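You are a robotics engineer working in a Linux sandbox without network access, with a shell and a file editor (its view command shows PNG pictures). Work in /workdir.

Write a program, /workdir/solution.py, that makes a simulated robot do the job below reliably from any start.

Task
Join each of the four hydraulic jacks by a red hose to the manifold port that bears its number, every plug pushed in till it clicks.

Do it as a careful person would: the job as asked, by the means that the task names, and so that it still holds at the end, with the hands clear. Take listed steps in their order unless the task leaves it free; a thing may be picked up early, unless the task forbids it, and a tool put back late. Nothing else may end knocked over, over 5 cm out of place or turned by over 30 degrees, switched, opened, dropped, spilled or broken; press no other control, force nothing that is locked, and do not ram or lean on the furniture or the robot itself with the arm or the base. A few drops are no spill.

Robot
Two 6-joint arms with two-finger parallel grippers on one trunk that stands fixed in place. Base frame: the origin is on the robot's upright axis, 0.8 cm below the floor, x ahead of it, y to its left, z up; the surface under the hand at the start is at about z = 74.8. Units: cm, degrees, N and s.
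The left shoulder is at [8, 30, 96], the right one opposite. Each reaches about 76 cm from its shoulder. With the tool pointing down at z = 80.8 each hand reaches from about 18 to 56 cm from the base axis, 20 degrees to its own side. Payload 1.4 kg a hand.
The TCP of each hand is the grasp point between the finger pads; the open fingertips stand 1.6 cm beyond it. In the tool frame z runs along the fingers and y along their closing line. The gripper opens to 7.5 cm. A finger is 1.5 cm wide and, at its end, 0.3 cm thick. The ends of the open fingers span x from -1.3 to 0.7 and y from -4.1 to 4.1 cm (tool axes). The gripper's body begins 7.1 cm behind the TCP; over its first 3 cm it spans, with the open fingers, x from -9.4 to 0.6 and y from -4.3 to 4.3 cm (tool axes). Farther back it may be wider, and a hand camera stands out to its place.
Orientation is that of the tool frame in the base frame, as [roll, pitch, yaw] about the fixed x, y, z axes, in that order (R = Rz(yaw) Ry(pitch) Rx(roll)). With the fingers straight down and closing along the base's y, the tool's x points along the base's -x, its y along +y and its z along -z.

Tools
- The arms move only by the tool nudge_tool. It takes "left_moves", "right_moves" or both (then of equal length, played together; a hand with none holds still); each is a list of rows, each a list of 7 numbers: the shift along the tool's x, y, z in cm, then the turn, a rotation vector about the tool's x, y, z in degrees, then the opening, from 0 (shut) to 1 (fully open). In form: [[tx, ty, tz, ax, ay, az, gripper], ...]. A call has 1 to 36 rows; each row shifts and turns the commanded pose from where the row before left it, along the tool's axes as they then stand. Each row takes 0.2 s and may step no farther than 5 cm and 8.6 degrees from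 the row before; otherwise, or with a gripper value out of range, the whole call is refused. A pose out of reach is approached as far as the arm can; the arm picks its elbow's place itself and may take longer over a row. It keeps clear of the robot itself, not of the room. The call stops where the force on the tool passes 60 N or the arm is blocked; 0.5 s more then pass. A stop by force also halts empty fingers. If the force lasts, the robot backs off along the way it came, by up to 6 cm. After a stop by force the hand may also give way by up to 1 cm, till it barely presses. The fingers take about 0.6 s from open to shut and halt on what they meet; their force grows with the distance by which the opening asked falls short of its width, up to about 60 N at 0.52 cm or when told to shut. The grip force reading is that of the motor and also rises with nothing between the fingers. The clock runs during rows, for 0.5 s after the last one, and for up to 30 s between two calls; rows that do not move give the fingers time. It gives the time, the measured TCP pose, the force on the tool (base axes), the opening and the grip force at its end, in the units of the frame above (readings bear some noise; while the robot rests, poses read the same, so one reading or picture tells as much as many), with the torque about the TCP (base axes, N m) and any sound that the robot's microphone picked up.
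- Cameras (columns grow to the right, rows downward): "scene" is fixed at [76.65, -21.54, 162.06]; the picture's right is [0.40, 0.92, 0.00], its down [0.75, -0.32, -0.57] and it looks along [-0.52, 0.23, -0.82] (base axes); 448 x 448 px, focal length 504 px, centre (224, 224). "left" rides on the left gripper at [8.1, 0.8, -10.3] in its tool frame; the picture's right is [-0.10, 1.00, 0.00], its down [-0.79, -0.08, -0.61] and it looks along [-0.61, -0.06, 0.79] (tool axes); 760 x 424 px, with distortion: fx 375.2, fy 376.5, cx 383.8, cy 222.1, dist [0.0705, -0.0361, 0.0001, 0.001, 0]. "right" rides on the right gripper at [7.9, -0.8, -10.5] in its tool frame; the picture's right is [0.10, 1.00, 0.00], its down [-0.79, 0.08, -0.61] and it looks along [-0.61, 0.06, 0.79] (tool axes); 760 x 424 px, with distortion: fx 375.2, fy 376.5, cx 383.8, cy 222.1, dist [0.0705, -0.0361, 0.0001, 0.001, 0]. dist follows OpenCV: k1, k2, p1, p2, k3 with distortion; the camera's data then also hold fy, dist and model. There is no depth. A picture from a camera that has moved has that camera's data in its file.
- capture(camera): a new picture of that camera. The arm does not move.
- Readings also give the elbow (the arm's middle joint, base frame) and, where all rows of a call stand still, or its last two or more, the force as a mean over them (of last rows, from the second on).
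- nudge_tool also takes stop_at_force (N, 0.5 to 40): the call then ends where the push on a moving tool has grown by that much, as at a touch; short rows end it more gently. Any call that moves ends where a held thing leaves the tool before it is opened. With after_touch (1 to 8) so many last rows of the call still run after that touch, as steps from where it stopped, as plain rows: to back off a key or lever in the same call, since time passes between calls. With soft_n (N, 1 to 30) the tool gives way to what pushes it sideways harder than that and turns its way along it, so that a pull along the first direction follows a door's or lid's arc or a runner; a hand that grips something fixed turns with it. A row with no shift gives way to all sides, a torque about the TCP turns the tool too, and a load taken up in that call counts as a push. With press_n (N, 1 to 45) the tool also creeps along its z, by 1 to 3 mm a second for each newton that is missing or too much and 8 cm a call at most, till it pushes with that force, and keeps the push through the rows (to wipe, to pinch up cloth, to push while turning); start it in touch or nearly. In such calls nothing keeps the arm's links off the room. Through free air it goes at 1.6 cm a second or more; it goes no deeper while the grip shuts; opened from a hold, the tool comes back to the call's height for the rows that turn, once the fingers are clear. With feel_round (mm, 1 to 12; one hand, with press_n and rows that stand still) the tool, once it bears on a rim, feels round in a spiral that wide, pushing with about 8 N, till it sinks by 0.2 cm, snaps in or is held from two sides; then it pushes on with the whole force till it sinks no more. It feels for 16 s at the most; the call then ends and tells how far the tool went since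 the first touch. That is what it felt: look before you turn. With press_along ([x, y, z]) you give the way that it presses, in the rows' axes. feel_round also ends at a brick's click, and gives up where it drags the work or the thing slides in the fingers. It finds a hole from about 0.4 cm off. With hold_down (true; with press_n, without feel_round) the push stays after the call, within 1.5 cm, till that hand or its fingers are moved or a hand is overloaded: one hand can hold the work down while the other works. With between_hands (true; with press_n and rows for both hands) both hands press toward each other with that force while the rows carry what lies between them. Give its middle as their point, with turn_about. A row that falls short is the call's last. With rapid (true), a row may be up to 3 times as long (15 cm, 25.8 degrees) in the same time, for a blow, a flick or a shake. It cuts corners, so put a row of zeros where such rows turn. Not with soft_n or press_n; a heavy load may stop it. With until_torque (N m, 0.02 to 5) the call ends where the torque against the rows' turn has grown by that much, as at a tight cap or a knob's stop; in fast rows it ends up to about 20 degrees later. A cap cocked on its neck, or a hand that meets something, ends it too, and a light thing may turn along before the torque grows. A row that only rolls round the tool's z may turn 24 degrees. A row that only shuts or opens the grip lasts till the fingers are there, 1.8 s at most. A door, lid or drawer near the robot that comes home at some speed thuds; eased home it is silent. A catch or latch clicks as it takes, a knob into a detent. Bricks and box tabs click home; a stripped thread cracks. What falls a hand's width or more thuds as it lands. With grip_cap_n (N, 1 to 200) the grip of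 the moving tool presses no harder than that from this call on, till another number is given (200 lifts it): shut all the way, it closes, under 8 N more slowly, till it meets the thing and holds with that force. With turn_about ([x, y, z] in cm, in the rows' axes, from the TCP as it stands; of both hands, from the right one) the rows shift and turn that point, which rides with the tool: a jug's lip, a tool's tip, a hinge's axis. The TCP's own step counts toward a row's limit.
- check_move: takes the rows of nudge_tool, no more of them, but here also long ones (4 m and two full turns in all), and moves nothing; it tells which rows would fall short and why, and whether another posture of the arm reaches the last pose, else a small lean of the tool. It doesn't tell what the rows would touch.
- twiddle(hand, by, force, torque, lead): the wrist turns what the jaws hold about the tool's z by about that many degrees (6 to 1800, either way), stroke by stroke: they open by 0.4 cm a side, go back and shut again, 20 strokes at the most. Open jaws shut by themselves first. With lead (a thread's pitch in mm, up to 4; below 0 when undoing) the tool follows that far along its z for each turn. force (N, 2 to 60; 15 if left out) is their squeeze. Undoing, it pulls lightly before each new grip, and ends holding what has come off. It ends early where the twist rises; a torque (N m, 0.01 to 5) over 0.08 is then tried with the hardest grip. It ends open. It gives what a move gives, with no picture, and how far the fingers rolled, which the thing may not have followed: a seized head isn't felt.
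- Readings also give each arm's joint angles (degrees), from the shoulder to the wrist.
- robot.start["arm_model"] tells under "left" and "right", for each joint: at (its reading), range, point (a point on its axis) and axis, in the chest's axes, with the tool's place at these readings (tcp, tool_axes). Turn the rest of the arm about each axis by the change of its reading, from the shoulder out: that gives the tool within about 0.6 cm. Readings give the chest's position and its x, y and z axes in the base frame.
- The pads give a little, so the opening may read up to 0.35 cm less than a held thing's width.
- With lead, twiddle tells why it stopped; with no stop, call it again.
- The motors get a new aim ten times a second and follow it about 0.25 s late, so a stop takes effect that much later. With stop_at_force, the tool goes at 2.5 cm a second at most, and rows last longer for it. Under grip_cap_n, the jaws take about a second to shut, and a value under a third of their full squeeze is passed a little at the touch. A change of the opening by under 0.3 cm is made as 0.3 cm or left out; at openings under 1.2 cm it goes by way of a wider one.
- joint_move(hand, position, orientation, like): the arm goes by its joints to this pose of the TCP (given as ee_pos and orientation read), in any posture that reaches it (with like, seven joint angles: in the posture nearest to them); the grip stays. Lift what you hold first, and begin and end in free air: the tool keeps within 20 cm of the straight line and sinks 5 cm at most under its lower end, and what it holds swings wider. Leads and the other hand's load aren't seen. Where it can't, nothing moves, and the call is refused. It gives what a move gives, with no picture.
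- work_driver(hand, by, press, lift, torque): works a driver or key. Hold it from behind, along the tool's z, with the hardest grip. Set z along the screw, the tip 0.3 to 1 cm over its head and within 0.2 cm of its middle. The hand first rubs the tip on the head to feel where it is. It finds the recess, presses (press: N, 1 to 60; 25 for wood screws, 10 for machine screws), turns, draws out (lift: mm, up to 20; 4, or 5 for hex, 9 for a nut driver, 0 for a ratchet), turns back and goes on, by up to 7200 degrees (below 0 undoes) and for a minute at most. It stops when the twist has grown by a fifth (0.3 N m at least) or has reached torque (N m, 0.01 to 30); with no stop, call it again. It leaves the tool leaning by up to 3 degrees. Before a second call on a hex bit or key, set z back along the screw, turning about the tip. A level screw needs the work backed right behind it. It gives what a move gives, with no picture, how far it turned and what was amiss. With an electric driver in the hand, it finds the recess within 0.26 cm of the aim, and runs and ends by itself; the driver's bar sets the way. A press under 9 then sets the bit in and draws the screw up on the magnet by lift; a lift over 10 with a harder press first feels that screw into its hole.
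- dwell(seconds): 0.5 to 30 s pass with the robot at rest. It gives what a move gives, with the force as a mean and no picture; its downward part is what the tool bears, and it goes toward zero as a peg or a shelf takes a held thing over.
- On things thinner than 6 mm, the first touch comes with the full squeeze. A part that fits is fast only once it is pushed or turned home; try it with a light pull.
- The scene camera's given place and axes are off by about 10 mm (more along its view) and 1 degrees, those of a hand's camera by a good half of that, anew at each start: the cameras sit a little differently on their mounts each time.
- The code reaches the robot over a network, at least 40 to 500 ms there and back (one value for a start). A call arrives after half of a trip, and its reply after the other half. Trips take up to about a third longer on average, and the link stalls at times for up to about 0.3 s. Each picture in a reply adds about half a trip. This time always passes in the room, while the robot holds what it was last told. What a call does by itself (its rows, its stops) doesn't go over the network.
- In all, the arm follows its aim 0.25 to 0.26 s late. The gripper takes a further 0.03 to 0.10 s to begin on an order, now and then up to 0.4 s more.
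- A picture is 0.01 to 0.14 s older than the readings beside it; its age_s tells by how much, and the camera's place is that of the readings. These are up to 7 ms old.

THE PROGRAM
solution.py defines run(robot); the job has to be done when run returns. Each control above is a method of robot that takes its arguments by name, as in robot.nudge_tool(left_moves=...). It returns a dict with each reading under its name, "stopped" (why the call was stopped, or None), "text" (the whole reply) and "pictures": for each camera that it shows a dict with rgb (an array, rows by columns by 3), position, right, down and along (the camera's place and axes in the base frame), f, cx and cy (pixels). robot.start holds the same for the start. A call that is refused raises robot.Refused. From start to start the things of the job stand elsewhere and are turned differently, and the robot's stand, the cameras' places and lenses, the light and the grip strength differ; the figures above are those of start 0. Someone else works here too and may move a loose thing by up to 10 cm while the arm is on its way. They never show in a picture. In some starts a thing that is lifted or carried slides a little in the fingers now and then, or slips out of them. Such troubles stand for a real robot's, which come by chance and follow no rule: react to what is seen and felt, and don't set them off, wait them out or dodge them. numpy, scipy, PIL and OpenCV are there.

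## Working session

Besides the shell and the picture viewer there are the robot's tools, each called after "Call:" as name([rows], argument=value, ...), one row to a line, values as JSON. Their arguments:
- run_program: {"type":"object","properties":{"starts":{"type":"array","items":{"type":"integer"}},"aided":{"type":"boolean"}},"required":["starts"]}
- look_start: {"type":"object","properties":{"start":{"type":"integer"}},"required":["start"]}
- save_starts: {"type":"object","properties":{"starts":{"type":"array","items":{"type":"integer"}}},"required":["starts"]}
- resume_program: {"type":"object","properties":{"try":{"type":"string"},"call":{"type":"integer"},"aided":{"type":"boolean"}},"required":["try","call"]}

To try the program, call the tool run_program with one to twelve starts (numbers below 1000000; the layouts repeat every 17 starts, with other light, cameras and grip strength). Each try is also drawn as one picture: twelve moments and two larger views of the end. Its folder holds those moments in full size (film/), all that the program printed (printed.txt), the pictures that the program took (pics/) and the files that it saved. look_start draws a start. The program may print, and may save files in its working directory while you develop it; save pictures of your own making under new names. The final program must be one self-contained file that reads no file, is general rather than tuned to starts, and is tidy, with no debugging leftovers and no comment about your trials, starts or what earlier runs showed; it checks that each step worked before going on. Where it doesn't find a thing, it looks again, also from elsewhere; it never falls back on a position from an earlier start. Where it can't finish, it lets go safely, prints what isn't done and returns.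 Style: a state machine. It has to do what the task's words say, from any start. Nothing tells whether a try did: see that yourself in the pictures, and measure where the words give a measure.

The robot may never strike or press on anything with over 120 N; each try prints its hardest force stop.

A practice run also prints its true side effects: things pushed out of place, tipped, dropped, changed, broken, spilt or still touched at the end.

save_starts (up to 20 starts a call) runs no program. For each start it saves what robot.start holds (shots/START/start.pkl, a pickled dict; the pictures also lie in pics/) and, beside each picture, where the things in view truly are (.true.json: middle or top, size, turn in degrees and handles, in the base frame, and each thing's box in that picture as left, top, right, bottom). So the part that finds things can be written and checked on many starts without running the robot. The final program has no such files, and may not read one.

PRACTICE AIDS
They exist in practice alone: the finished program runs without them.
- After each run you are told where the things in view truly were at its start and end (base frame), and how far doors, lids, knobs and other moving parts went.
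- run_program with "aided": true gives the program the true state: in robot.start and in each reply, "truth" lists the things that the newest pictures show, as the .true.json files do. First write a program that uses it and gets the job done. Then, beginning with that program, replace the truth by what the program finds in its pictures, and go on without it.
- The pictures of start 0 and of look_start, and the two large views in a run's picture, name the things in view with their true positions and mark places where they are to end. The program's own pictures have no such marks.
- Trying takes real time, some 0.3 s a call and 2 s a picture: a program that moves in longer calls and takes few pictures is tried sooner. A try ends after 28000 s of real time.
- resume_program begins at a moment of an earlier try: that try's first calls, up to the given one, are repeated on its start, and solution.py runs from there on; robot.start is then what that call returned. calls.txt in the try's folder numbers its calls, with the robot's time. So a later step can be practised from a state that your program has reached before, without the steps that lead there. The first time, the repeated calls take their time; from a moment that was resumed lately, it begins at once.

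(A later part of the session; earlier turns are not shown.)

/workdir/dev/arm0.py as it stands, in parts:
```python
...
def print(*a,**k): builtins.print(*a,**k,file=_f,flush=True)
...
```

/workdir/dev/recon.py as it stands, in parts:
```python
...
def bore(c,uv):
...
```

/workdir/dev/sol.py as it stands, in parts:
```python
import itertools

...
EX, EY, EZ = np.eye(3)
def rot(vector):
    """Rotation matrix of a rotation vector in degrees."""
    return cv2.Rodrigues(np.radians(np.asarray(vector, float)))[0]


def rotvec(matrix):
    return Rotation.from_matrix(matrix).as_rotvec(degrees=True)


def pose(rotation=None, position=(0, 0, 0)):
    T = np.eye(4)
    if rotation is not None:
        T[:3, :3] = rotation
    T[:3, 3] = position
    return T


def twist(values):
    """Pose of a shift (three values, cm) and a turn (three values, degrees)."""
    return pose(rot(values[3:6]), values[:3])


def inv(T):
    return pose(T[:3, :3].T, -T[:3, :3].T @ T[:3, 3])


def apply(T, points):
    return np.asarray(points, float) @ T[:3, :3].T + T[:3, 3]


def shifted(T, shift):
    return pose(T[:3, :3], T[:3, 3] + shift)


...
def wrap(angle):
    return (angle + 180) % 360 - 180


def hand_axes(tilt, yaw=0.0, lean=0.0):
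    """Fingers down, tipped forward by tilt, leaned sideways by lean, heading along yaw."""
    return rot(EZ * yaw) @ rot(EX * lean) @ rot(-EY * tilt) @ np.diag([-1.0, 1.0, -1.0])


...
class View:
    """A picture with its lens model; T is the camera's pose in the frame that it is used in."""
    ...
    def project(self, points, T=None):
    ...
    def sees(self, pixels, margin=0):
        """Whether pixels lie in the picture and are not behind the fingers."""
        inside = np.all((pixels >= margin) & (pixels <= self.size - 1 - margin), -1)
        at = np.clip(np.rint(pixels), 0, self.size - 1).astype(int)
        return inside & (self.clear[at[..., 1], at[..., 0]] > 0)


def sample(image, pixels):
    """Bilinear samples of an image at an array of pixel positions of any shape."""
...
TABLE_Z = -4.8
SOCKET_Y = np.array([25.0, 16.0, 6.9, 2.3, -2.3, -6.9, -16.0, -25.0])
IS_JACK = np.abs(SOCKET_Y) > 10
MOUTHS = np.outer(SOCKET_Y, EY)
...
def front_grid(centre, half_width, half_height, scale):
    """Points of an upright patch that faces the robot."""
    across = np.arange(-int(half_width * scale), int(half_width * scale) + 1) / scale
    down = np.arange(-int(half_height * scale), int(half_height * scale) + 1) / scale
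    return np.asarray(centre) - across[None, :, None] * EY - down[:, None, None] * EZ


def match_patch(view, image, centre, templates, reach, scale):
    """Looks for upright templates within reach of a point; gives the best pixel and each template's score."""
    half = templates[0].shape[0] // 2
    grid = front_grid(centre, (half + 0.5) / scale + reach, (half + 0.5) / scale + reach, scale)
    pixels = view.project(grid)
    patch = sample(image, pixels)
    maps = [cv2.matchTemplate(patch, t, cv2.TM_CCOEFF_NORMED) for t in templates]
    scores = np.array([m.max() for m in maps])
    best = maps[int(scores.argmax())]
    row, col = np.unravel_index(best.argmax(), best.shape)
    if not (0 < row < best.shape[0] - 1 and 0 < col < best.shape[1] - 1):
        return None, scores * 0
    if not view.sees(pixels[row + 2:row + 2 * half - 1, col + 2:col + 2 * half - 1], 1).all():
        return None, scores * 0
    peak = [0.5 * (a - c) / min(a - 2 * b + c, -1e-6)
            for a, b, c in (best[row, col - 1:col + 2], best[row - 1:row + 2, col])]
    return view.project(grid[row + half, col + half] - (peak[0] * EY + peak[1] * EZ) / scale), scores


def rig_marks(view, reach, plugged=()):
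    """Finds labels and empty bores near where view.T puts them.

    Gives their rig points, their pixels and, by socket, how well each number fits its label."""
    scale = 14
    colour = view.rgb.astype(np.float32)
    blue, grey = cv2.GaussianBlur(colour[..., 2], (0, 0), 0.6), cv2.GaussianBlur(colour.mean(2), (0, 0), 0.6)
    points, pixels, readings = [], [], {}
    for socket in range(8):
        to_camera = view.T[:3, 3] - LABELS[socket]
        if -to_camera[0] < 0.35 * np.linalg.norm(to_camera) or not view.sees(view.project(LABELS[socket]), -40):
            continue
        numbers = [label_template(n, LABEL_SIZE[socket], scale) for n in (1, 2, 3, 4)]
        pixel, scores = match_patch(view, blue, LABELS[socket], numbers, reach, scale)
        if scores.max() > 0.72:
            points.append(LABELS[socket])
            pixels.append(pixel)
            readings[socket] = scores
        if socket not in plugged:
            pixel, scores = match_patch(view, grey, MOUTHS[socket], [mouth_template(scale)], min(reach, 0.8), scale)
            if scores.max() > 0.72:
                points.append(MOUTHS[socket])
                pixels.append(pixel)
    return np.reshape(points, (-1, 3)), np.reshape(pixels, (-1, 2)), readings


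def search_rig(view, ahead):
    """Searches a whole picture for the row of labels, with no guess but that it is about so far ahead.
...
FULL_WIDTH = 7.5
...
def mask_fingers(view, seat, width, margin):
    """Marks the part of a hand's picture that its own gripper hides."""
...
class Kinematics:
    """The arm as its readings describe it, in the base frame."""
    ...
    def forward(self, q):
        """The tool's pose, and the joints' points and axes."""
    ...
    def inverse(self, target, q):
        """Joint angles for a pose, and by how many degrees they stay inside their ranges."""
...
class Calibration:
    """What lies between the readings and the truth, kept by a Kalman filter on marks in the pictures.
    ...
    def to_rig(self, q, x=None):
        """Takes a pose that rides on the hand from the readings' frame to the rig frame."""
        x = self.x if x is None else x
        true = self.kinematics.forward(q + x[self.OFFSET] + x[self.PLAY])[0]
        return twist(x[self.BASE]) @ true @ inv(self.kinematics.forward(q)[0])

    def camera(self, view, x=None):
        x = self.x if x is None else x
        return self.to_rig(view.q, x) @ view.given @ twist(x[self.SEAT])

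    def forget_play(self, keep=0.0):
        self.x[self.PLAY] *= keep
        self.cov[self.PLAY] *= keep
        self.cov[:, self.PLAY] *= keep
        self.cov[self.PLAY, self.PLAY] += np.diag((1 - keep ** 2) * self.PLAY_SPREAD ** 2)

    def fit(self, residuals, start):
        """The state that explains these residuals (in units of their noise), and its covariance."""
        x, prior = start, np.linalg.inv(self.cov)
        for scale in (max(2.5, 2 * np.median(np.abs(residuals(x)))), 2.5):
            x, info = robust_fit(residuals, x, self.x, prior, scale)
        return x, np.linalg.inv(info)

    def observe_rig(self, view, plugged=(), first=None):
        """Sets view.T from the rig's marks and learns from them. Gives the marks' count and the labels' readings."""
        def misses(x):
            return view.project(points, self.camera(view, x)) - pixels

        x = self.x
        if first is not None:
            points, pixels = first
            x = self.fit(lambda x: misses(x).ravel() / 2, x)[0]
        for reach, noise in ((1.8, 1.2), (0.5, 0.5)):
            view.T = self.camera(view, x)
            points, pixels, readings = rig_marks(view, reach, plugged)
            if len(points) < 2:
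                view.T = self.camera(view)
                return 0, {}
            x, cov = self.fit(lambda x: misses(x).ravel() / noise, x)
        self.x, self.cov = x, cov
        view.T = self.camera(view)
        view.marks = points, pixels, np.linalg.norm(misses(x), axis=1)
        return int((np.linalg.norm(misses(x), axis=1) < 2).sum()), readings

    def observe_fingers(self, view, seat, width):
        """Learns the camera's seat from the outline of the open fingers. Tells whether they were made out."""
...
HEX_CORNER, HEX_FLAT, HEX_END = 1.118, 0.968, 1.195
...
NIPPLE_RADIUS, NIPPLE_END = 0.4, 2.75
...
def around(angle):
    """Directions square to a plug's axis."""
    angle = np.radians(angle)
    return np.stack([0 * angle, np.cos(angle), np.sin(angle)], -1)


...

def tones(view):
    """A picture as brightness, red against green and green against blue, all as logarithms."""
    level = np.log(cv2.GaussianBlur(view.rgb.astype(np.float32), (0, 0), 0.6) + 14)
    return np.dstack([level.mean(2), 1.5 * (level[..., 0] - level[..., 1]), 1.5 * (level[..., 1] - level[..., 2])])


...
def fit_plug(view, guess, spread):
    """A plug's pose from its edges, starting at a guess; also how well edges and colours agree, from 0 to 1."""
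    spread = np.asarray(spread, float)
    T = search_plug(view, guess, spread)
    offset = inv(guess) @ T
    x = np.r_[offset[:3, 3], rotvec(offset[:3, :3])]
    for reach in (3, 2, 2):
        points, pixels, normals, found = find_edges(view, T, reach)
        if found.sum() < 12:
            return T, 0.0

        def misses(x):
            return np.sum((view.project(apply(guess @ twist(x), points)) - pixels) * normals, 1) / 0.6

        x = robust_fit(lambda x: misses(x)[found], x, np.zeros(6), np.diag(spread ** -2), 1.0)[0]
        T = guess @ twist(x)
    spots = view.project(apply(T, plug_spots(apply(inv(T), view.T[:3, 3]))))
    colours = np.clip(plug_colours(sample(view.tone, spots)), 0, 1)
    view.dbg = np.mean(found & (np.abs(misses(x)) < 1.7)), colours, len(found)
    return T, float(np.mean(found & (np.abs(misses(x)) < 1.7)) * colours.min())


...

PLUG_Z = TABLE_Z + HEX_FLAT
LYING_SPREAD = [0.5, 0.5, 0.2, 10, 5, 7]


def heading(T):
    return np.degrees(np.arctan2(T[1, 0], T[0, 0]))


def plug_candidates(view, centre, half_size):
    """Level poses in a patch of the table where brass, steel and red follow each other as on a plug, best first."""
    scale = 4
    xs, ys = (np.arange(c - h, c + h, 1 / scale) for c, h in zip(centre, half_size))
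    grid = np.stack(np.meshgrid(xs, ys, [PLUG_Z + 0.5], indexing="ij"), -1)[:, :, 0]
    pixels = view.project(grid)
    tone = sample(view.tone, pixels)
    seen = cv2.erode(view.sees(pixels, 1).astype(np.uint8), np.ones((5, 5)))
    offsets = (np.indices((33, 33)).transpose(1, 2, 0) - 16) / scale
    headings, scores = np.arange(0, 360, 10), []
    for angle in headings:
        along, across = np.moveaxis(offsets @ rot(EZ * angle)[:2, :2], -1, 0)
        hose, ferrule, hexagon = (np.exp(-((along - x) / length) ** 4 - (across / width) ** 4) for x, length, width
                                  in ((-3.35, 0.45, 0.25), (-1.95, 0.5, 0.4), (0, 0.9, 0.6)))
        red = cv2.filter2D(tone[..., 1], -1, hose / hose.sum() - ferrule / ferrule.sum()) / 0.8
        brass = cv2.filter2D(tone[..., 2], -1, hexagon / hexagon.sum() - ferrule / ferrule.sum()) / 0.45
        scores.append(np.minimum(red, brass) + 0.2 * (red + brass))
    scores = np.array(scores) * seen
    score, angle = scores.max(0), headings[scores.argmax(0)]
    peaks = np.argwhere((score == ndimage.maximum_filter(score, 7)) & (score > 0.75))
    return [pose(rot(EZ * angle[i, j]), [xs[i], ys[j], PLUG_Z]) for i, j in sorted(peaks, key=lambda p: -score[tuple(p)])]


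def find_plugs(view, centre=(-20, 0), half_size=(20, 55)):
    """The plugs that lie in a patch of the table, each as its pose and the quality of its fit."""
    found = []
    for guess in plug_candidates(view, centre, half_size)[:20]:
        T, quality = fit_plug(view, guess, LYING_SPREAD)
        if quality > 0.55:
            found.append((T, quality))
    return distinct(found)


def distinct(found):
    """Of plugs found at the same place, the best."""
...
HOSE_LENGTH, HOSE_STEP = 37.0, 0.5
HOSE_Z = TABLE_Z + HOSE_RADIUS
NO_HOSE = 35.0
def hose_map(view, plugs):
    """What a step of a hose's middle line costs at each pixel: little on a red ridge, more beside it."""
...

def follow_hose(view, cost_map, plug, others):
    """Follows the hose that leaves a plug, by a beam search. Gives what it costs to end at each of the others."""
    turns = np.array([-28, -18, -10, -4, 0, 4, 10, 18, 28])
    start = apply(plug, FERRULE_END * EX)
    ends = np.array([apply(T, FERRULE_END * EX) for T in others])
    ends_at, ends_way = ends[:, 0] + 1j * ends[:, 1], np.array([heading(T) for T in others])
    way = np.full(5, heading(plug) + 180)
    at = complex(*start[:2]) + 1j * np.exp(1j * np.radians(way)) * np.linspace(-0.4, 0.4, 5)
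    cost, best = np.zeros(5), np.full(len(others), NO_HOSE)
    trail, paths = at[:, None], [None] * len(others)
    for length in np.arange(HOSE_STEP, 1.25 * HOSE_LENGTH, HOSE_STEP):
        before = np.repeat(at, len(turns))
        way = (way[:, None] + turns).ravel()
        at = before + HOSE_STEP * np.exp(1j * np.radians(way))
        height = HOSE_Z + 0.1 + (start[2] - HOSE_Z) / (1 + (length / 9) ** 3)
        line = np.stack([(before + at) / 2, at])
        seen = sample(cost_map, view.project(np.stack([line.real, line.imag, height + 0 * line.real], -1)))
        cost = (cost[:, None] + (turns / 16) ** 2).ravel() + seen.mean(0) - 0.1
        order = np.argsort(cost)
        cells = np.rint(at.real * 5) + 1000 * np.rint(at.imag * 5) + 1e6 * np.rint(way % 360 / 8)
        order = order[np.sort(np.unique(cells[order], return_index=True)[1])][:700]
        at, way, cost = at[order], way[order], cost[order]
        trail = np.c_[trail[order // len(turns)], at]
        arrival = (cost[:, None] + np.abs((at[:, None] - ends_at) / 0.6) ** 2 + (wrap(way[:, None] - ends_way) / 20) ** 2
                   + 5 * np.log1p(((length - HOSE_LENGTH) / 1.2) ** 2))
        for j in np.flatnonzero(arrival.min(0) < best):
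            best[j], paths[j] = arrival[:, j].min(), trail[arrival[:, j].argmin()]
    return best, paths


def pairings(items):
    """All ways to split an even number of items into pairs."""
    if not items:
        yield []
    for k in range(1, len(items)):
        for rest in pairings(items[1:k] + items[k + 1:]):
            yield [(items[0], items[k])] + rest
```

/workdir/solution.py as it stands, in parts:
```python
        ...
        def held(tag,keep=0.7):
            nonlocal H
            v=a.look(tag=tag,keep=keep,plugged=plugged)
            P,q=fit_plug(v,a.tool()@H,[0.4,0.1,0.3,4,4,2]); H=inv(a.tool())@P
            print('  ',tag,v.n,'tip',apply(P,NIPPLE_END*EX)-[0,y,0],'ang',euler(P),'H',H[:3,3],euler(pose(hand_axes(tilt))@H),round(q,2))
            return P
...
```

```bash
cd /workdir; python - <<'E'
import re
p='parts/b_rig.py'; s=open(p).read()
a=s.index('def match_patch'); b=s.index('def rig_marks')
s=s[:a]+'''def match_shown(patch, shown, template):
    """Normalised correlation of a template with those pixels of a patch that show; 0 where too few do."""
    def total(image, weights):
        return cv2.matchTemplate(image.astype(np.float32), weights.astype(np.float32), cv2.TM_CCORR)

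    patch, ones = (patch - patch.mean()) * shown, np.ones_like(template)
    count = np.maximum(total(shown, ones), 1)
    seen, model = total(patch, ones), total(shown, template)
    spread = (total(patch ** 2, ones) - seen ** 2 / count) * (total(shown, template ** 2) - model ** 2 / count)
    score = (total(patch, template) - seen * model / count) / np.sqrt(np.maximum(spread, count))
    return np.where(count > 0.7 * template.size, score, 0)


def match_patch(view, image, centre, templates, reach, scale):
    """Looks for upright templates within reach of a point; gives the best pixel and each template's score."""
    half = templates[0].shape[0] // 2
    grid = front_grid(centre, (half + 0.5) / scale + reach, (half + 0.5) / scale + reach, scale)
    pixels = view.project(grid)
    patch, shown = sample(image, pixels), view.sees(pixels, 1)
    maps = [match_shown(patch, shown, template) for template in templates]
    scores = np.array([m.max() for m in maps])
    best = np.pad(maps[int(scores.argmax())], 1)
    row, col = np.unravel_index(best.argmax(), best.shape)
    if scores.max() <= 0 or not best[row - 1:row + 2, col - 1:col + 2].all():
        return None, scores * 0
    peak = [0.5 * (a - c) / min(a - 2 * b + c, -1e-6)
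            for a, b, c in (best[row, col - 1:col + 2], best[row - 1:row + 2, col])]
    return view.project(grid[row + half - 1, col + half - 1] - (peak[0] * EY + peak[1] * EZ) / scale), scores


'''+s[b:]
open(p,'w').write(s)

p='parts/c_model.py'; s=open(p).read()
s=s.replace("        view.marks = points, pixels, np.linalg.norm(misses(x), axis=1)\n","        debug_set(view, marks=(points, pixels, np.linalg.norm(misses(x), axis=1)))\n")
open(p,'w').write(s)
p='parts/d_plug.py'; s=open(p).read()
s=s.replace("    view.dbg = np.mean(found & (np.abs(misses(x)) < 1.7)), colours, len(found)\n","")
s=s.replace('''def tones(view):''','''def mask_plug(view, T):
    """Marks the part of a picture that a plug hides."""
    rings = [x * EX + radius * around(np.arange(0, 360, 30)) for x, radius in
             ((-HEX_END, HEX_CORNER + 0.05), (HEX_END, HEX_CORNER + 0.05), (NIPPLE_END, NIPPLE_RADIUS))]
    outline = cv2.convexHull(np.rint(view.project(apply(T, np.vstack(rings)))).astype(np.int32))
    cv2.fillConvexPoly(view.clear, outline, 0)


def tones(view):''')
open(p,'w').write(s)

p='parts/f_hose.py'; s=open(p).read()
s=s.replace("""        height = HOSE_Z + 0.1 + (start[2] - HOSE_Z) / (1 + (length / 9) ** 3)
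""","""        height = HOSE_Z + 0.1 + (start[2] - HOSE_Z) * sag(length) + (ends[:, 2].min() - HOSE_Z) * sag(HOSE_LENGTH - length)
""")
s=s.replace("def follow_hose",'''def sag(length):
    """The share of a plug's height over the table that its hose still has after some length."""
    return 1 / (1 + (np.maximum(length, 0) / 9) ** 3)


def follow_hose''')
s=s.replace("trail, paths = at[:, None], [None] * len(others)","trail, paths, heights = at[:, None], [None] * len(others), [start[2]]")
s=s.replace("        trail = np.c_[trail[order // len(turns)], at]\n","        trail = np.c_[trail[order // len(turns)], at]\n        heights.append(height)\n")
s=s.replace("            best[j], paths[j] = arrival[:, j].min(), trail[arrival[:, j].argmin()]\n","            path = trail[arrival[:, j].argmin()]\n            best[j], paths[j] = arrival[:, j].min(), np.c_[path.real, path.imag, heights]\n")
s+='''

class Layout:
    """The loose plugs, and which of them and of the plugs in half-joined sockets share a hose.

    sightings holds views, each with the plugs found in it; before is the layout as it last was."""

    def __init__(self, sightings, count, sockets, before):
        found = distinct([plug for _, plugs in sightings for plug in plugs])
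        self.surplus = sum(quality > 0.72 for _, quality in found) - count
        self.loose = [T for T, _ in found[:count]]
        self.ends = self.loose + [seated_pose(socket) for socket in sockets]
        self.cost = np.zeros((count + len(sockets),) * 2)
        self.paths = {}
        if self.loose:
            for view, plugs in sightings:
                self.trace(view, [T for T, _ in plugs])
        if self.loose and before is not None and before.loose:
            self.recall(before)
        self.ranked = sorted(((sum(self.cost[pair] for pair in pairs), dict(pairs + [pair[::-1] for pair in pairs]))
                              for pairs in pairings(list(range(len(self.cost))))), key=lambda entry: entry[0])
        self.mate = self.ranked[0][1]

    def trace(self, view, own):
        """Adds what one view tells; its own places of the plugs fit its picture best."""
        ends = [next((U for U in own if np.linalg.norm((U - T)[:3, 3]) < 1.5), T) for T in self.ends]
        cost_map, cost = hose_map(view, ends), np.full(self.cost.shape, NO_HOSE)
        for i, end in enumerate(ends):
            cost[i, :len(ends)], paths = follow_hose(view, cost_map, end, ends)
            for j, path in enumerate(paths):
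                if cost[i, j] < self.paths.get((i, j), (NO_HOSE,))[0]:
                    self.paths[i, j] = cost[i, j], path
        self.cost += (cost + cost.T) / 2

    def recall(self, before):
        """Adds what is known from before about plugs that lie about where they did."""
        gap = np.array([[np.hypot(np.linalg.norm((T - U)[:2, 3]), wrap(heading(T) - heading(U)) / 15)
                         for U in before.ends] for T in self.ends])
        change, count = 2 * np.log1p(gap ** 2), len(before.ends)
        known = np.array([[0.6 * min(before.doubt(i, j), 25) for j in range(count)] for i in range(count)])
        size = len(self.ends)
        self.cost[:size, :size] += (change[:, None, :, None] + known + change[None, :, None, :]).min((2, 3))

    def doubt(self, i, j):
        """How much worse than the best the best pairing is that joins two ends."""
        return next((cost for cost, mate in self.ranked if mate[i] == j), np.inf) - self.ranked[0][0]

    def certainty(self, i):
        return min(self.doubt(i, j) for j in range(len(self.cost)) if j != self.mate[i])

    def path(self, i):
        """The middle line of the hose from an end on, if it was made out."""
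        return self.paths.get((i, self.mate[i]), (None, None))[1]
'''
open(p,'w').write(s)

p='parts/e_survey.py'; s=open(p).read()
s=s.replace("quality > 0.55","quality > 0.62")
s=s.replace('''def plug_candidates''','''def seated_pose(socket):
    return pose(None, MOUTHS[socket] + (SEATED_DEPTH - NIPPLE_END) * EX)


def plug_candidates''')
s=s.replace("PLUG_Z = TABLE_Z + HEX_FLAT\n","PLUG_Z = TABLE_Z + HEX_FLAT\nSEATED_DEPTH = 1.46\n")
s=s.replace("        if quality > 0.62:","        if quality > 0.62 and T[2, 3] < PLUG_Z + 2:")
open(p,'w').write(s)
E
cat > parts/g_arm.py <<'E'


# ---------------------------------------------------------------- an arm with its camera

JOINT_STIFFNESS = np.array([80, 80, 80, 10, 10, 10])  # N m a radian
CRUISE_Z = 9.0


class Arm:
    """Moves a hand to poses in the rig frame. The soft joints trail their command, so it keeps count of that."""

    def __init__(self, robot, side):
        self.robot, self.side = robot, side
        self.sign = 1 if side == "left" else -1
        self.kinematics = Kinematics(robot.start, side)
        self.calibration = Calibration(self.kinematics)
        self.clicks = 0
        self.read(robot.start)
        self.command = self.reading
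        self.opening = min(1.0, self.width / FULL_WIDTH)
        self.seat = inv(self.reading) @ View(robot.start["pictures"][side]).given

    def read(self, reply):
        self.q = np.array(reply[self.side + "_joint angles"])[self.kinematics.used]
        axes = Rotation.from_euler("xyz", reply[self.side + "_orientation"], degrees=True).as_matrix()
        self.reading = pose(axes, reply[self.side + "_ee_pos"])
        self.width = reply[self.side + "_width"]
        self.clicks += bool(re.search(r"heard:.*(snap|click)", reply["text"]))
        debug_reply(self, reply)

    def tool(self):
        return self.calibration.to_rig(self.q) @ self.reading

    def from_base(self, position, tilt, yaw=0.0):
        """A hand's pose in the rig frame, from its place in the base frame with y toward the arm's own side."""
        base = twist(self.calibration.x[Calibration.BASE])
        return base @ pose(hand_axes(tilt, self.sign * yaw), np.multiply(position, [1, self.sign, 1]))

    def solve(self, goal):
        """The joints' readings at a pose, and their room to their limits in degrees."""
        x = self.calibration.x
        q, room = self.kinematics.inverse(inv(twist(x[Calibration.BASE])) @ goal, self.kinematics.home)
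        return q - x[Calibration.OFFSET] - x[Calibration.PLAY], room

    def room(self, *goals):
        return min(self.solve(goal)[1] for goal in goals)

    def lag(self):
        """The shift and turn by which the command leads the hand."""
        shift, turn = (self.command - self.reading)[:3, 3], rotvec(self.command[:3, :3] @ self.reading[:3, :3].T)
        return np.r_[shift / max(1, np.linalg.norm(shift) / 2), turn / max(1, np.linalg.norm(turn) / 5)]

    def command_for(self, q, lag):
        T = self.kinematics.forward(q)[0] @ inv(self.kinematics.forward(self.q)[0]) @ self.reading
        return pose(rot(lag[3:]) @ T[:3, :3], T[:3, 3] + lag[:3])

    def play(self, commands, step=4.5, turn=8.0, **options):
        """Leads the command through poses, a row at least for each. Tells whether it got to the end."""
        rows, at = [], self.command
        for goal in commands:
            shift, spin = (goal - at)[:3, 3], rotvec(at[:3, :3].T @ goal[:3, :3])
            count = int(max(1, np.ceil(np.linalg.norm(shift) / step), np.ceil(np.linalg.norm(spin) / turn)))
            rows += [np.r_[shift @ at[:3, :3] @ rot(spin * k / count) / count, spin / count, self.opening].tolist()
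                     for k in range(count)]
            at = goal
        for first in range(0, len(rows), 36):
            reply = self.robot.nudge_tool(**{self.side + "_moves": rows[first:first + 36]}, **options)
            self.read(reply)
            if reply["stopped"] or "out of reach" in reply["text"]:
                self.command = self.reading
                return False
        self.command = at
        return True

    def move(self, *goals, step=4.5, lag=None):
        commands = [self.command_for(self.solve(goal)[0], self.lag() if lag is None else lag) for goal in goals]
        return self.play(commands + commands[-1:], step)

    def travel(self, goal, height=CRUISE_Z, step=4.5):
        """Goes to a pose by way of a height that clears plugs and hoses."""
        ends = self.tool(), goal
        raised = [shifted(T, EZ * (height - T[2, 3])) for T in ends if T[2, 3] < height - 0.5]
        return self.move(*raised, goal, step=step)

    def grip(self, opening):
        self.opening = opening
        self.play([self.command] * 4)

    def park(self):
        goal = self.from_base([24, 36, 100], 5)
        if np.linalg.norm((goal - self.tool())[:3, 3]) > 5:
            self.travel(goal)

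    def loaded(self, goal, lag, point, force):
        """The command that holds the hand at a pose while a point on it presses along x with a force."""
        q = self.solve(goal)[0]
        T, points, axes = self.kinematics.forward(q)
        torques = np.cross(axes, apply(T @ inv(goal), point) - points) @ (T @ inv(goal))[:3, 0] * force / 100
        return self.command_for(q + np.degrees(torques / JOINT_STIFFNESS), lag)

    def capture(self):
        reply = self.robot.capture(camera=self.side)
        self.read(reply)
        view = View(reply["pictures"][self.side])
        view.q = self.q
        mask_fingers(view, self.seat @ twist(self.calibration.x[Calibration.SEAT]), self.width, 2)
        return view

    def capture_past_fingers(self):
        """One picture made of two, with the fingers open and shut, so that they hide next to nothing."""
        view = self.capture()
        self.grip(float(self.opening < 0.5))
        other = self.capture()
        free = [cv2.distanceTransform(v.clear, cv2.DIST_L2, 3) for v in (view, other)]
        view.rgb = np.where((free[1] > free[0])[..., None], other.rgb, view.rgb)
        view.clear = view.clear | other.clear
        return view

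    def place(self, view, plugged, keep=0.0, held=None, first=None):
        """Sets a view's pose by the rig's marks. keep tells how much of the joints' play still holds."""
        self.calibration.forget_play(keep)
        clear = view.clear.copy()
        if held is not None:
            view.T = self.calibration.camera(view)
            mask_plug(view, self.tool() @ held)
        view.marks_seen, view.numbers = self.calibration.observe_rig(view, plugged, first)
        view.clear, view.tone = clear, tones(view)
        debug_view(self, view)
        return view
E
cat > parts/h_job.py <<'E'


# ---------------------------------------------------------------- the job

GRIP_TILT, GRIP_OPENING = 30.0, 0.42
HELD = pose(hand_axes(GRIP_TILT).T, [0.25, 0, 0.72])  # a plug in the tool frame
CARRY_Z = 4.0
# Places to survey from: x, y to the arm's own side and z in the base frame, and the hand's tilt.
STATIONS = (([21, 14, 99], -3), ([27, 27, 98], -3), ([27, 0, 97], 0))
# Each push: the force that is kept up, and the peak of a short shove on top of it (N).
PUSHES = ((3, 0), (7, 0), (11, 0), (15, 0), (19, 0), (18, 25), (18, 29), (18, 33), (18, 37))
MOST_SETBACKS = 14


class Stuck(Exception):
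    """The job cannot be finished."""


def grip_pose(plug):
    """The hand's pose on a plug, square to its axis and whatever its roll."""
    pitch = -np.degrees(np.arcsin(plug[2, 0]))
    return pose(rot(EZ * heading(plug)) @ rot(EY * pitch * (abs(pitch) > 4)), plug[:3, 3]) @ inv(HELD)


def straightening(plug):
    """The turn that lays a plug's axis along x."""
    return np.degrees(np.cross(plug[:3, 0], EX))


class Job:
    """The state machine: each state is a method that gives the next one."""

    def __init__(self, robot):
        self.arms = [Arm(robot, side) for side in ("left", "right")]
        self.arm = self.arms[0]
        self.partner = {}  # by socket, the socket with the same number
        self.seated = set()
        self.layout = None
        self.plug = self.socket = self.held = None  # the plug to fetch, where it is to go, how it sits in the hand
        self.misses = 0
        self.setbacks = 0

    def run(self):
        state = self.locate
        while state is not None:
            debug("==", state.__name__, self.arm.side, self.socket)
            state = state()

    # ---- helpers

    def use(self, arm):
        for other in self.arms:
            if other is not arm:
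                other.park()
        self.arm = arm
        return arm

    def look(self, keep=0.0):
        return self.arm.place(self.arm.capture(), self.seated, keep, self.held)

    def setback(self, what, state):
        debug("SETBACK", what, loud=True)
        self.setbacks += 1
        if self.setbacks > MOST_SETBACKS:
            raise Stuck(what)
        return state

    def half_joined(self):
        return [socket for socket in sorted(self.seated) if self.partner[socket] not in self.seated]

    def insertion_pose(self, depth, offset=(0, 0)):
        """The hand's pose with the tip of the held plug at a depth in the socket."""
        axes = (self.arm.tool() @ self.held)[:3, :3]
        flat = hand_axes(GRIP_TILT) @ self.held[:3, :3]
        roll = rot(EX * np.degrees(np.arctan2(flat[2, 1], flat[1, 1])))
        return pose(roll, MOUTHS[self.socket] + [depth - NIPPLE_END, *offset]) @ inv(self.held)

    def see_held(self, keep=0.7):
        """Looks at the plug in the hand. Gives its pose in the rig frame, or None if it is not held."""
        arm = self.arm
        if not 1.5 < arm.width < 2.5:
            return None
        view = self.look(keep)
        guess, roll = self.held, 0.0 if arm.width > 1.93 else 30.0
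        flat = hand_axes(GRIP_TILT) @ guess[:3, :3]
        turn = roll - np.degrees(np.arctan2(flat[2, 1], flat[1, 1]))
        guess = guess @ twist([0, 0, 0, turn, 0, 0])
        T, quality = fit_plug(view, arm.tool() @ guess, [0.3, 0.1, 0.25, 5, 4, 2])
        if quality < 0.75:
            T, quality = max([(T, quality)] + [fit_plug(view, arm.tool() @ start, [0.6, 0.15, 0.5, 12, 10, 4])
                                               for start in (guess, HELD @ twist([0, 0, 0, roll, 0, 0]))],
                             key=lambda fit: fit[1])
        debug("   held q", round(quality, 2), "n", view.marks_seen, "tip", apply(T, NIPPLE_END * EX) - MOUTHS[self.socket], "ang", euler(T), "H", (inv(arm.tool()) @ T)[:3, 3], euler(pose(hand_axes(30)) @ inv(arm.tool()) @ T), "w", arm.width)
        if quality < 0.45:
            return None
        change = inv(arm.tool() @ guess) @ T
        change = np.r_[change[:3, 3], rotvec(change[:3, :3])]
        small = np.linalg.norm(change[:3]) < 0.12 and np.linalg.norm(change[4:]) < 2.5
        self.held = guess @ twist(change * (0.5 if small else 1.0))
        return arm.tool() @ self.held

    def firmly_held(self):
        along, _, deep = self.held[:3, 3]
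        return -0.6 < along < 1.0 and deep < 1.3 and np.linalg.norm(straightening(pose(hand_axes(GRIP_TILT)) @ self.held)) < 14

    def let_go(self):
        """Opens the fingers and draws them off the plug, up and back."""
        arm = self.arm
        arm.grip(GRIP_OPENING + 0.04)
        self.held = None
        arm.move(shifted(arm.tool(), [-0.5, 0, 3]), shifted(arm.tool(), [-2, 0, 7]), step=2)

    # ---- states

    def locate(self):
        """Finds the rig from each hand's camera, calibrates the arms on it and reads the numbers."""
        votes = np.zeros((8, 4))
        for arm in self.arms[::-1]:
            self.use(arm)
            arm.opening = 1.0
            for position in ([25, 22, 99], [30, 10, 95], [35, 25, 93]):
                arm.move(arm.from_base(position, 0))
                if arm.calibration.observe_fingers(arm.capture(), arm.seat, arm.width):
                    break
            views = [self.find_rig(arm)]
            for position, tilt, yaw in (([-22, 22, 19], 5, -15), ([-10, 16, 9], 25, -25), ([-10, 14, 7], 30, 15)):
                goal = pose(hand_axes(tilt, arm.sign * yaw), np.multiply(position, [1, arm.sign, 1]))
                if arm.room(goal) > 5:
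                    arm.opening = 0.6
                    arm.move(goal)
                    views.append(self.look())
            for view in views:
                for socket, scores in view.numbers.items():
                    votes[socket] += scores - scores.min()
            debug("calib", [v.marks_seen for v in views], arm.calibration.x[:18])
        if (votes.max(1) == 0).any():
            return self.setback("not all numbers could be read", self.locate)
        jacks, ports = (group[linear_sum_assignment(-votes[group].T)[1]]
                        for group in (np.flatnonzero(IS_JACK), np.flatnonzero(~IS_JACK)))
        self.partner = dict(zip([*jacks, *ports], [*ports, *jacks]))
        debug("partners", jacks, ports)
        return self.survey

    def find_rig(self, arm):
        fresh = arm.calibration
        for position, tilt in (([30, 8, 100], 10), ([28, 18, 101], 12), ([28, 0, 100], 8), ([24, 8, 104], 16)):
            arm.move(arm.from_base(position, tilt))
            view = arm.capture_past_fingers()
            marks = search_rig(view, 53)
            if marks is not None:
                arm.calibration = copy.deepcopy(fresh)
                if arm.place(view, self.seated, first=marks).marks_seen >= 8:
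                    return view
                arm.calibration = fresh
        raise Stuck("the jacks and the manifold were not found")

    def survey(self):
        """Finds the loose plugs and follows their hoses, from as many places as it takes to be sure."""
        count, sockets = 8 - len(self.seated), self.half_joined()
        if count == 0:
            return self.inspect
        sightings = []
        arms = sorted(self.arms, key=lambda arm: arm is not self.arm)
        for (position, tilt), arm in itertools.product(STATIONS, arms):
            self.use(arm).opening = 1.0 if arm.opening > 0.2 else 0.0
            arm.travel(arm.from_base(position, tilt))
            view = arm.place(arm.capture_past_fingers(), self.seated)
            sightings.append((view, find_plugs(view)))
            layout = Layout(sightings, count, sockets, self.layout)
            asked = range(len(layout.loose), len(layout.ends)) if sockets else range(len(layout.loose))
            debug("survey", arm.side, view.marks_seen, len(layout.loose), "of", count, "surplus", layout.surplus, [round(layout.certainty(i)) for i in range(len(layout.ends))], layout.mate)
            if len(layout.loose) == count and all(layout.certainty(i) > (15 if sockets else 6) for i in asked):
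                break
        debug_layout(layout, sightings)
        if layout.surplus > 0 and self.seated:
            return self.setback("a plug has come out", self.inspect)
        self.layout = layout
        return self.choose

    def choose(self):
        """Picks the next plug and its socket: the mate of a seated plug first, else an end of a new hose."""
        layout, count = self.layout, len(self.layout.loose)
        options = [(0, layout.mate[count + k], self.partner[socket]) for k, socket in enumerate(self.half_joined())]
        if not options:
            jacks = [socket for socket in np.flatnonzero(IS_JACK) if socket not in self.seated]
            hoses = [sorted((i, j), key=lambda end: -self.side_of(end)) for i, j in layout.mate.items() if i < j]
            hoses.sort(key=lambda ends: -sum(map(self.side_of, ends)))
            for jack, ends in zip(jacks, hoses):
                span = abs(SOCKET_Y[jack] - SOCKET_Y[self.partner[jack]])
                options += [(span, end, socket) for end, socket in zip(ends, sorted((jack, self.partner[jack])))]
        plans = []
        for (cost, end, socket), arm in itertools.product(options, self.arms):
            if end >= count:
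                continue
            plug = layout.loose[end]
            fetch = arm.room(grip_pose(plug), shifted(grip_pose(plug), 7 * EZ))
            bring = arm.room(grip_pose(seated_pose(socket)))
            if fetch > 3:
                cost += 0.3 * np.linalg.norm((plug - seated_pose(socket))[:2, 3]) - 0.2 * min(fetch, 25)
                plans.append((cost + (100 if bring < 20 else -0.2 * min(bring, 60)), end, socket, arm))
        if not plans:
            return self.setback("no plug was found within reach", self.survey)
        _, end, self.socket, arm = min(plans, key=lambda plan: plan[0])
        self.use(arm)
        self.end, self.plug, self.misses = end, layout.loose[end], 0
        debug("chose", end, self.plug[:3, 3], round(heading(self.plug)), "for", self.socket, arm.side, [(round(p[0]), p[1], p[2], p[3].side[0]) for p in sorted(plans, key=lambda p: p[0])[:4]])
        return self.grasp

    def side_of(self, end):
        """How far to the left an end's hose runs."""
        if end >= len(self.layout.loose):
            return 0.0
        return apply(self.layout.loose[end], -6 * EX)[1]

    def grasp(self):
        """Brings the fingers over the plug by sight, lowers them and takes it by its hexagon."""
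        arm = self.arm
        arm.opening = GRIP_OPENING
        arm.travel(shifted(grip_pose(self.plug), 4 * EZ))
        for attempt in range(5):
            view = self.look(0.7 * (attempt > 0))
            T, quality = fit_plug(view, self.plug, [0.6, 0.6, 0.3, 10, 6, 7] if attempt == 0 else [0.3, 0.3, 0.2, 8, 4, 3])
            if quality < 0.6:
                near = find_plugs(view, self.plug[:2, 3], (2.5, 2.5))
                T, quality = near[0] if near else (T, quality)
            miss = inv(arm.tool()) @ shifted(grip_pose(T), EZ * (arm.tool() - grip_pose(T))[2, 3])
            debug("   lying q", round(quality, 2), view.marks_seen, T[:3, 3], euler(T), "miss", miss[:3, 3], rotvec(miss[:3, :3]))
            if quality < 0.5 or abs(wrap(heading(T) - heading(self.plug))) > 25:
                return self.setback("the plug is no longer where it was", self.survey)
            self.plug = T
            if attempt > 0 and abs(miss[1, 3]) < 0.2 and abs(miss[0, 3]) < 0.4:
                break
            arm.move(shifted(grip_pose(T), 2.6 * EZ), step=2)
        goal, lag = grip_pose(self.plug), arm.lag()
        arm.move(shifted(goal, 0.5 * EZ), step=1.2)
        arm.move(goal, step=1)
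        debug("   down", (inv(pose(self.plug[:3, :3], goal[:3, 3])) @ arm.tool())[:3, 3])
        arm.grip(0.0)
        self.held = HELD
        self.origin = arm.tool()
        arm.move(shifted(arm.tool(), [-0.5, 0, 3]), step=1.5, lag=lag)
        if self.see_held(0.5) is None or not self.firmly_held():
            arm.move(shifted(self.origin, 0.3 * EZ), step=1.5)
            self.let_go()
            return self.setback("the plug was not gripped well", self.survey)
        return self.carry if arm.room(grip_pose(seated_pose(self.socket))) >= 20 else self.lay_down

    def lay_down(self):
        """Lays the held plug on a free spot that both arms reach, pointing at the rig."""
        arm, layout = self.arm, self.layout
        others = [T[:2, 3] for k, T in enumerate(layout.loose) if k != self.end]
        hoses = [layout.path(k)[:, :2] for k in range(len(layout.ends))
                 if self.end not in (k, layout.mate[k]) and layout.path(k) is not None]
        clutter = np.vstack(others + hoses + [MOUTHS[socket, :2] - np.outer(np.arange(16), [1, 0]) for socket in self.seated]
                            + [[[100, 0]]])
        spots = []
        for x, y in itertools.product(range(-18, -7, 2), range(-30, 31)):
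            spot = pose(None, [x, y, PLUG_Z + 0.1])
            room = min(a.room(grip_pose(spot)) for a in self.arms) if abs(apply(inv(twist(arm.calibration.x[:6])), spot[:3, 3])[1]) < 16 else -1
            if room > 15:
                free = np.linalg.norm(clutter - [x, y], axis=1).min()
                spots.append((min(free, 4.5) - 0.05 * np.linalg.norm((spot - arm.tool())[:2, 3]), spot))
        spot = max(spots, key=lambda entry: entry[0])[1]
        debug("lay down at", spot[:3, 3])
        goal = grip_pose(spot) @ HELD @ twist([0, 0, 0, 0, 0, 0]) @ inv(pose(HELD[:3, :3], self.held[:3, 3]))
        arm.travel(shifted(goal, 1.5 * EZ), CARRY_Z, step=2.5)
        arm.move(goal, step=0.8)
        self.let_go()
        layout.ends[self.end] = spot
        return self.setback("the plug had to be laid down", self.survey)

    def carry(self):
        """Brings the plug before its socket, over the plugs that are seated already."""
        self.arm.travel(shifted(self.insertion_pose(-2.5), 2.5 * EZ), CARRY_Z, step=2.5)
        if self.see_held(0.0) is None:
            return self.recover
        return self.align

    def align(self):
        """Steers the tip by sight onto the socket's axis, till it stands just before the bore."""
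        offset = 0.13 * np.array([(0, 0), (0, 0), (0, 1), (0, -1), (1, 0), (-1, 0)][self.misses % 6])
        for depth in (-1.7, -1.0, -0.6) + (-0.35,) * 6:
            self.arm.move(self.insertion_pose(depth, offset), step=1)
            plug = self.see_held()
            if plug is None or not self.firmly_held():
                return self.recover
            tip = apply(plug, NIPPLE_END * EX) - MOUTHS[self.socket]
            if tip[0] > -0.7 and np.linalg.norm(tip[1:] - offset) < 0.09 and np.linalg.norm(straightening(plug)) < 2:
                break
        return self.push

    def push(self):
        """Pushes the plug straight in, harder and harder, till it clicks."""
        arm = self.arm
        lag, clicks, unloaded = arm.lag(), arm.clicks, copy.deepcopy(arm.calibration)
        plug, kept = arm.tool() @ self.held, 0
        for force, peak in PUSHES:
            tip = apply(plug, NIPPLE_END * EX)
            goal = pose(rot(0.7 * straightening(plug)), tip + 0.3 * EX) @ pose(None, -tip) @ arm.tool()
            if kept == 0:
                goal = self.insertion_pose(0.3, tip[1:] - MOUTHS[self.socket, 1:])
            forces = [*np.arange(kept + 4, force, 4), force, force]
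            steady = arm.play([arm.loaded(goal, lag, tip, f) for f in forces])
            if peak and steady and arm.clicks == clicks:
                forces = [*np.arange(force + 8, peak, 8), peak, peak, *np.arange(force + 8, peak, 8)[::-1], force]
                steady = arm.play([arm.loaded(goal, lag, tip, f) for f in forces], 14, 24, rapid=True)
            kept = force if steady else 0
            debug("  push", force, peak, "steady", steady, "click", arm.clicks - clicks)
            if arm.clicks > clicks:
                debug_stat(self.socket, force, peak, self.misses)
                break
            plug = self.see_held(0.5)
            if plug is None or not self.firmly_held():
                break
            if force > 5 and apply(plug, NIPPLE_END * EX)[0] < 0.15:
                break
        tip = apply(arm.tool() @ self.held, NIPPLE_END * EX)
        arm.play([arm.loaded(arm.tool(), lag, tip, f) for f in [*np.arange(kept - 4, 0, -4), 0, 0]])
        arm.calibration = unloaded
        if arm.clicks > clicks:
            return self.release
        self.misses += 1
        arm.move(shifted(arm.tool(), -(max(tip[0], 0) + 1.5) * EX), step=0.5)
        if self.misses > 6 or self.see_held(0.3) is None:
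            return self.recover
        return self.setback("the plug did not click", self.align)

    def recover(self):
        """After a slip: lays down what is still held, or opens the empty hand."""
        if self.arm.width > 0.3:
            self.arm.move(shifted(self.arm.tool(), -2 * EX), step=1)
            return self.lay_down
        self.let_go()
        return self.setback("the plug slipped out of the fingers", self.survey)

    def release(self):
        """Lets go of the seated plug and sees that it stays."""
        self.let_go()
        self.seated.add(self.socket)
        depth = self.depth_in(self.look(), self.socket)
        if depth is None or depth < 1.2:
            debug("NOT SEATED?", depth, loud=True)
        self.layout.ends[self.end] = seated_pose(self.socket)
        return self.survey

    def depth_in(self, view, socket):
        """How deep a view shows a plug in a socket, or None if it shows none."""
        fits = [fit_plug(view, seated_pose(socket) @ twist([-0.2, 0, 0, roll, 0, 0]), [0.4, 0.08, 0.08, 12, 2, 2])
                for roll in (0, 30)]
        T, quality = max(fits, key=lambda fit: fit[1])
        debug("   seated", socket, "q", round(quality, 2), view.marks_seen, apply(T, NIPPLE_END * EX) - MOUTHS[socket], euler(T))
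        return apply(T, NIPPLE_END * EX)[0] if quality > 0.5 else None

    def inspect(self):
        for y, sockets in ((20.5, (0, 1)), (4.6, (2, 3)), (-4.6, (4, 5)), (-20.5, (6, 7))):
            goal = pose(hand_axes(15), [-4, y, 9])
            arm = self.use(max(self.arms, key=lambda arm: arm.room(goal)))
            arm.opening = 1.0
            arm.travel(goal)
            view = self.look()
            for socket in sockets:
                self.depth_in(view, socket)
        return None


def run(robot):
    job = Job(robot)
    try:
        job.run()
    except (Stuck, robot.Refused) as trouble:
        print("Not done:", trouble)
    for arm in job.arms:
        arm.park()
E
sed -i 's/^import itertools$/import copy\nimport itertools\nimport re/' parts/a_geometry.py
cat > dev/dbg.py <<'E'


# ---- debug
import pickle, time, builtins, traceback
np.set_printoptions(precision=2,suppress=True,linewidth=220,legacy='1.25')
LOG=[]; STATS=[]; _f=None; LAST={}; LAYOUTS=[]
def euler(T): return Rotation.from_matrix(T[:3,:3]).as_euler('xyz',degrees=True)
def debug(*a,loud=False):
    if _f: builtins.print('%5.0f c%d v%d'%(LAST.get('clock',0),LAST.get('calls',0),len(LOG)-1),*a,file=_f,flush=True)
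    if loud: builtins.print('%.0f'%LAST.get('clock',0),*a)
def debug_set(o,**k): o.__dict__.update(k)
def debug_reply(arm,r):
    LAST['clock']=r['clock']; LAST['truth']=r.get('truth'); LAST['calls']=LAST.get('calls',-2)+1; LAST['F']=r[arm.side+'_ft_force']
    extra=[l for l in r['text'].split('\n') if not l.startswith(('left_','right_','chest','clock','stops so far')) and 'joints allow' not in l and l.strip()]
    if extra and r['clock']>0: debug('   !!',arm.side,extra,'F',r[arm.side+'_ft_force'])
def debug_view(arm,v):
    LOG.append(dict(side=arm.side,jpg=cv2.imencode('.png',v.rgb)[1],K=v.K,dist=v.dist,given=v.given,T=v.T,q=v.q,n=v.marks_seen,marks=getattr(v,'marks',None),x=arm.calibration.x.copy(),truth=LAST['truth'],tool=arm.tool(),clear=np.packbits(v.clear),width=arm.width,command=arm.command,reading=arm.reading,clock=LAST['clock']))
    v.index=len(LOG)-1
def debug_layout(layout,sightings):
    LAYOUTS.append(dict(ends=list(layout.ends),mate=layout.mate,paths=[layout.path(i) for i in range(len(layout.ends))],views=[v.index for v,_ in sightings],cost=layout.cost))
def debug_stat(socket,force,peak,misses): STATS.append('%d:%d'%(socket,max(force,peak))+'m'*misses)
_run=run
def run(robot):
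    global _f
    _f=open('log.txt','w'); t=time.time()
    try: _run(robot)
    except Exception: debug(traceback.format_exc(),loud=True)
    finally:
        builtins.print(' '.join(STATS),'views',len(LOG),'real %.0f'%(time.time()-t))
        pickle.dump((LOG,LAYOUTS),open('log.pkl','wb'))
E
cat > dev/build.sh <<'E'
#!/bin/bash
cd /workdir
cat parts/*.py dev/dbg.py > dev/sol.py
cat parts/*.py | grep -v '^ *debug[_a-z]*(' > dev/final.py
if [ "$1" = final ]; then cp dev/final.py solution.py; else cp dev/sol.py solution.py; fi
python -m py_compile dev/final.py
E
bash dev/build.sh; df -h /workdir | tail -1; du -sh runs
```

```text
/dev/vda        252G  2.7G   79G   4% /
1.1G	runsSorry: IndentationError: expected an indented block after 'if' statement on line 1219 (final.py, line 1220)
```

Call:
run_program(starts=[0,12])

```text
start 0: the program ran to its end; ended at 4 s after 3 calls; force stops 0; side effects: none; picture: runs/011_start0/film.png
truly, at the start (base frame, cm): red hydraulic hose middle [30.1, 24.3, 75.4]; hose plug middle [42.0, 24.1, 75.8], turned -74.0 degrees; hose plug middle [40.6, 29.7, 75.8], turned -80.0 degrees; red hydraulic hose middle [34.3, 7.8, 75.4]; hose plug middle [45.2, 3.1, 75.8], turned -99.0 degrees; hose plug middle [46.2, 10.1, 75.8], turned -93.0 degrees; red hydraulic hose middle [28.7, -2.9, 75.5]; hose plug middle [39.4, -0.5, 76.0], turned 112.0 degrees; hose plug middle [39.9, -3.7, 75.8], turned 78.0 degrees; red hydraulic hose middle [29.6, -12.9, 75.9]; hose plug middle [40.6, -13.9, 76.0], turned -105.0 degrees; hose plug middle [38.7, -21.2, 75.8], turned -132.0 degrees; top plate middle [40.5, 41.0, 75.9], turned -88.0 degrees; gear wheel middle [24.8, 46.0, 75.5], turned -68.0 degrees; candle holder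 middle [33.5, 56.3, 76.0], turned -88.0 degrees
truly, at the end (base frame, cm): red hydraulic hose middle [30.1, 24.3, 75.4]; hose plug middle [42.0, 24.1, 75.8], turned -74.0 degrees; hose plug middle [40.6, 29.7, 75.8], turned -80.0 degrees; red hydraulic hose middle [34.3, 7.8, 75.4]; hose plug middle [45.2, 3.1, 75.8], turned -99.0 degrees; hose plug middle [46.2, 10.1, 75.8], turned -93.0 degrees; red hydraulic hose middle [28.7, -2.9, 75.5]; hose plug middle [39.4, -0.5, 76.0], turned 112.0 degrees; hose plug middle [39.9, -3.7, 75.8], turned 78.0 degrees; red hydraulic hose middle [29.6, -12.9, 75.9]; hose plug middle [40.6, -13.9, 76.0], turned -105.0 degrees; hose plug middle [38.7, -21.2, 75.8], turned -132.0 degrees; gear wheel middle [24.8, 46.0, 75.5], turned -68.0 degrees; top plate middle [40.5, 41.0, 75.9], turned -88.0 degrees; candle holder middle [33.5, 56.3, 76.0], turned -88.0 degrees
4 Traceback (most recent call last):
  File "solution.py", line 1293, in run
    try: _run(robot)
         ~~~~^^^^^^^
  File "solution.py", line 1263, in run
    job.run()
    ~~~~~~~^^
  File "solution.py", line 941, in run
    state = state()
  File "solution.py", line 1017, in locate
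    if arm.calibration.observe_fingers(arm.capture(), arm.seat, arm.width):
                                       ~~~~~~~~~~~^^
  File "solution.py", line 868, in capture
    self.read(reply)
    ~~~~~~~~~^^^^^^^
  File "solution.py", line 789, in read
    self.q = np.array(reply[self.side + "_joint angles"])[self.kinematics.used]
                      ~~~~~^^^^^^^^^^^^^^^^^^^^^^^^^^^^^
KeyError: 'right_joint angles'

 views 0 real 3

start 12: the program ran to its end; ended at 4 s after 3 calls; force stops 0; side effects: none; picture: runs/011_start12/film.png
truly, at the start (base frame, cm): red hydraulic hose middle [27.6, 24.4, 73.6]; hose plug middle [39.5, 24.6, 74.1], turned -74.0 degrees; hose plug middle [37.8, 30.4, 74.1], turned -74.0 degrees; red hydraulic hose middle [25.9, 15.7, 73.6]; hose plug middle [36.7, 10.9, 74.1], turned -99.0 degrees; hose plug middle [37.7, 16.8, 74.1], turned -99.0 degrees; red hydraulic hose middle [34.9, -10.0, 73.6]; hose plug middle [39.5, 0.8, 74.1], turned -40.0 degrees; hose plug middle [44.7, -2.9, 74.1], turned -37.0 degrees; red hydraulic hose middle [29.1, -21.2, 73.6]; hose plug middle [41.3, -18.3, 74.1], turned -93.0 degrees; hose plug middle [39.0, -28.7, 74.1], turned -111.0 degrees
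truly, at the end (base frame, cm): red hydraulic hose middle [27.6, 24.4, 73.6]; hose plug middle [39.5, 24.6, 74.1], turned -74.0 degrees; hose plug middle [37.8, 30.4, 74.1], turned -74.0 degrees; red hydraulic hose middle [25.9, 15.7, 73.6]; hose plug middle [36.7, 10.9, 74.1], turned -99.0 degrees; hose plug middle [37.7, 16.8, 74.1], turned -99.0 degrees; red hydraulic hose middle [34.9, -10.0, 73.6]; hose plug middle [39.5, 0.8, 74.1], turned -40.0 degrees; hose plug middle [44.7, -2.9, 74.1], turned -37.0 degrees; red hydraulic hose middle [29.1, -21.2, 73.6]; hose plug middle [41.3, -18.3, 74.1], turned -93.0 degrees; hose plug middle [39.0, -28.7, 74.1], turned -111.0 degrees; gear wheel middle [23.2, 48.2, 73.8], turned -66.0 degrees; top plate middle [39.0, 43.8, 74.2], turned -86.0 degrees; candle holder middle [31.4, 58.8, 74.3], turned -86.0 degrees
3 Traceback (most recent call last):
  File "solution.py", line 1293, in run
    try: _run(robot)
         ~~~~^^^^^^^
  File "solution.py", line 1263, in run
    job.run()
    ~~~~~~~^^
  File "solution.py", line 941, in run
    state = state()
  File "solution.py", line 1017, in locate
    if arm.calibration.observe_fingers(arm.capture(), arm.seat, arm.width):
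                                       ~~~~~~~~~~~^^
  File "solution.py", line 868, in capture
    self.read(reply)
    ~~~~~~~~~^^^^^^^
  File "solution.py", line 789, in read
    self.q = np.array(reply[self.side + "_joint angles"])[self.kinematics.used]
                      ~~~~~^^^^^^^^^^^^^^^^^^^^^^^^^^^^^
KeyError: 'right_joint angles'

 views 0 real 3
```

```bash
cd /workdir; python - <<'E'
p='parts/g_arm.py'; s=open(p).read()
s=s.replace("""        self.clicks += bool(re.search(r"heard:.*(snap|click)", reply["text"]))
""","""        self.listen(reply)

    def listen(self, reply):
        self.clicks += bool(re.search(r"heard:.*(snap|click)", reply["text"]))
""")
s=s.replace("""        self.read(reply)
        view = View(reply["pictures"][self.side])
        view.q = self.q
""","""        self.listen(reply)
        view = View(reply["pictures"][self.side])
        view.q, self.reading = self.q, view.given @ inv(self.seat)
""")
open(p,'w').write(s)
p='dev/dbg.py'; s=open(p).read()
s=s.replace("LAST['clock']=r['clock'];","LAST['clock']=r.get('clock',LAST.get('clock'));").replace("LAST['F']=r[arm.side+'_ft_force']","LAST['F']=r.get(arm.side+'_ft_force')")
s=s.replace("if extra and r['clock']>0: debug('   !!',arm.side,extra,'F',r[arm.side+'_ft_force'])","if extra and LAST['clock']>0 and (LAST['F'] or 'heard' in r['text']): debug('   !!',arm.side,extra,'F',LAST['F'])")
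open(p,'w').write(s)
E
sed -i 's/^python -m py_compile dev\/final.py/python -m py_compile dev\/sol.py/' dev/build.sh; bash dev/build.sh
```

```text
(no output)
```

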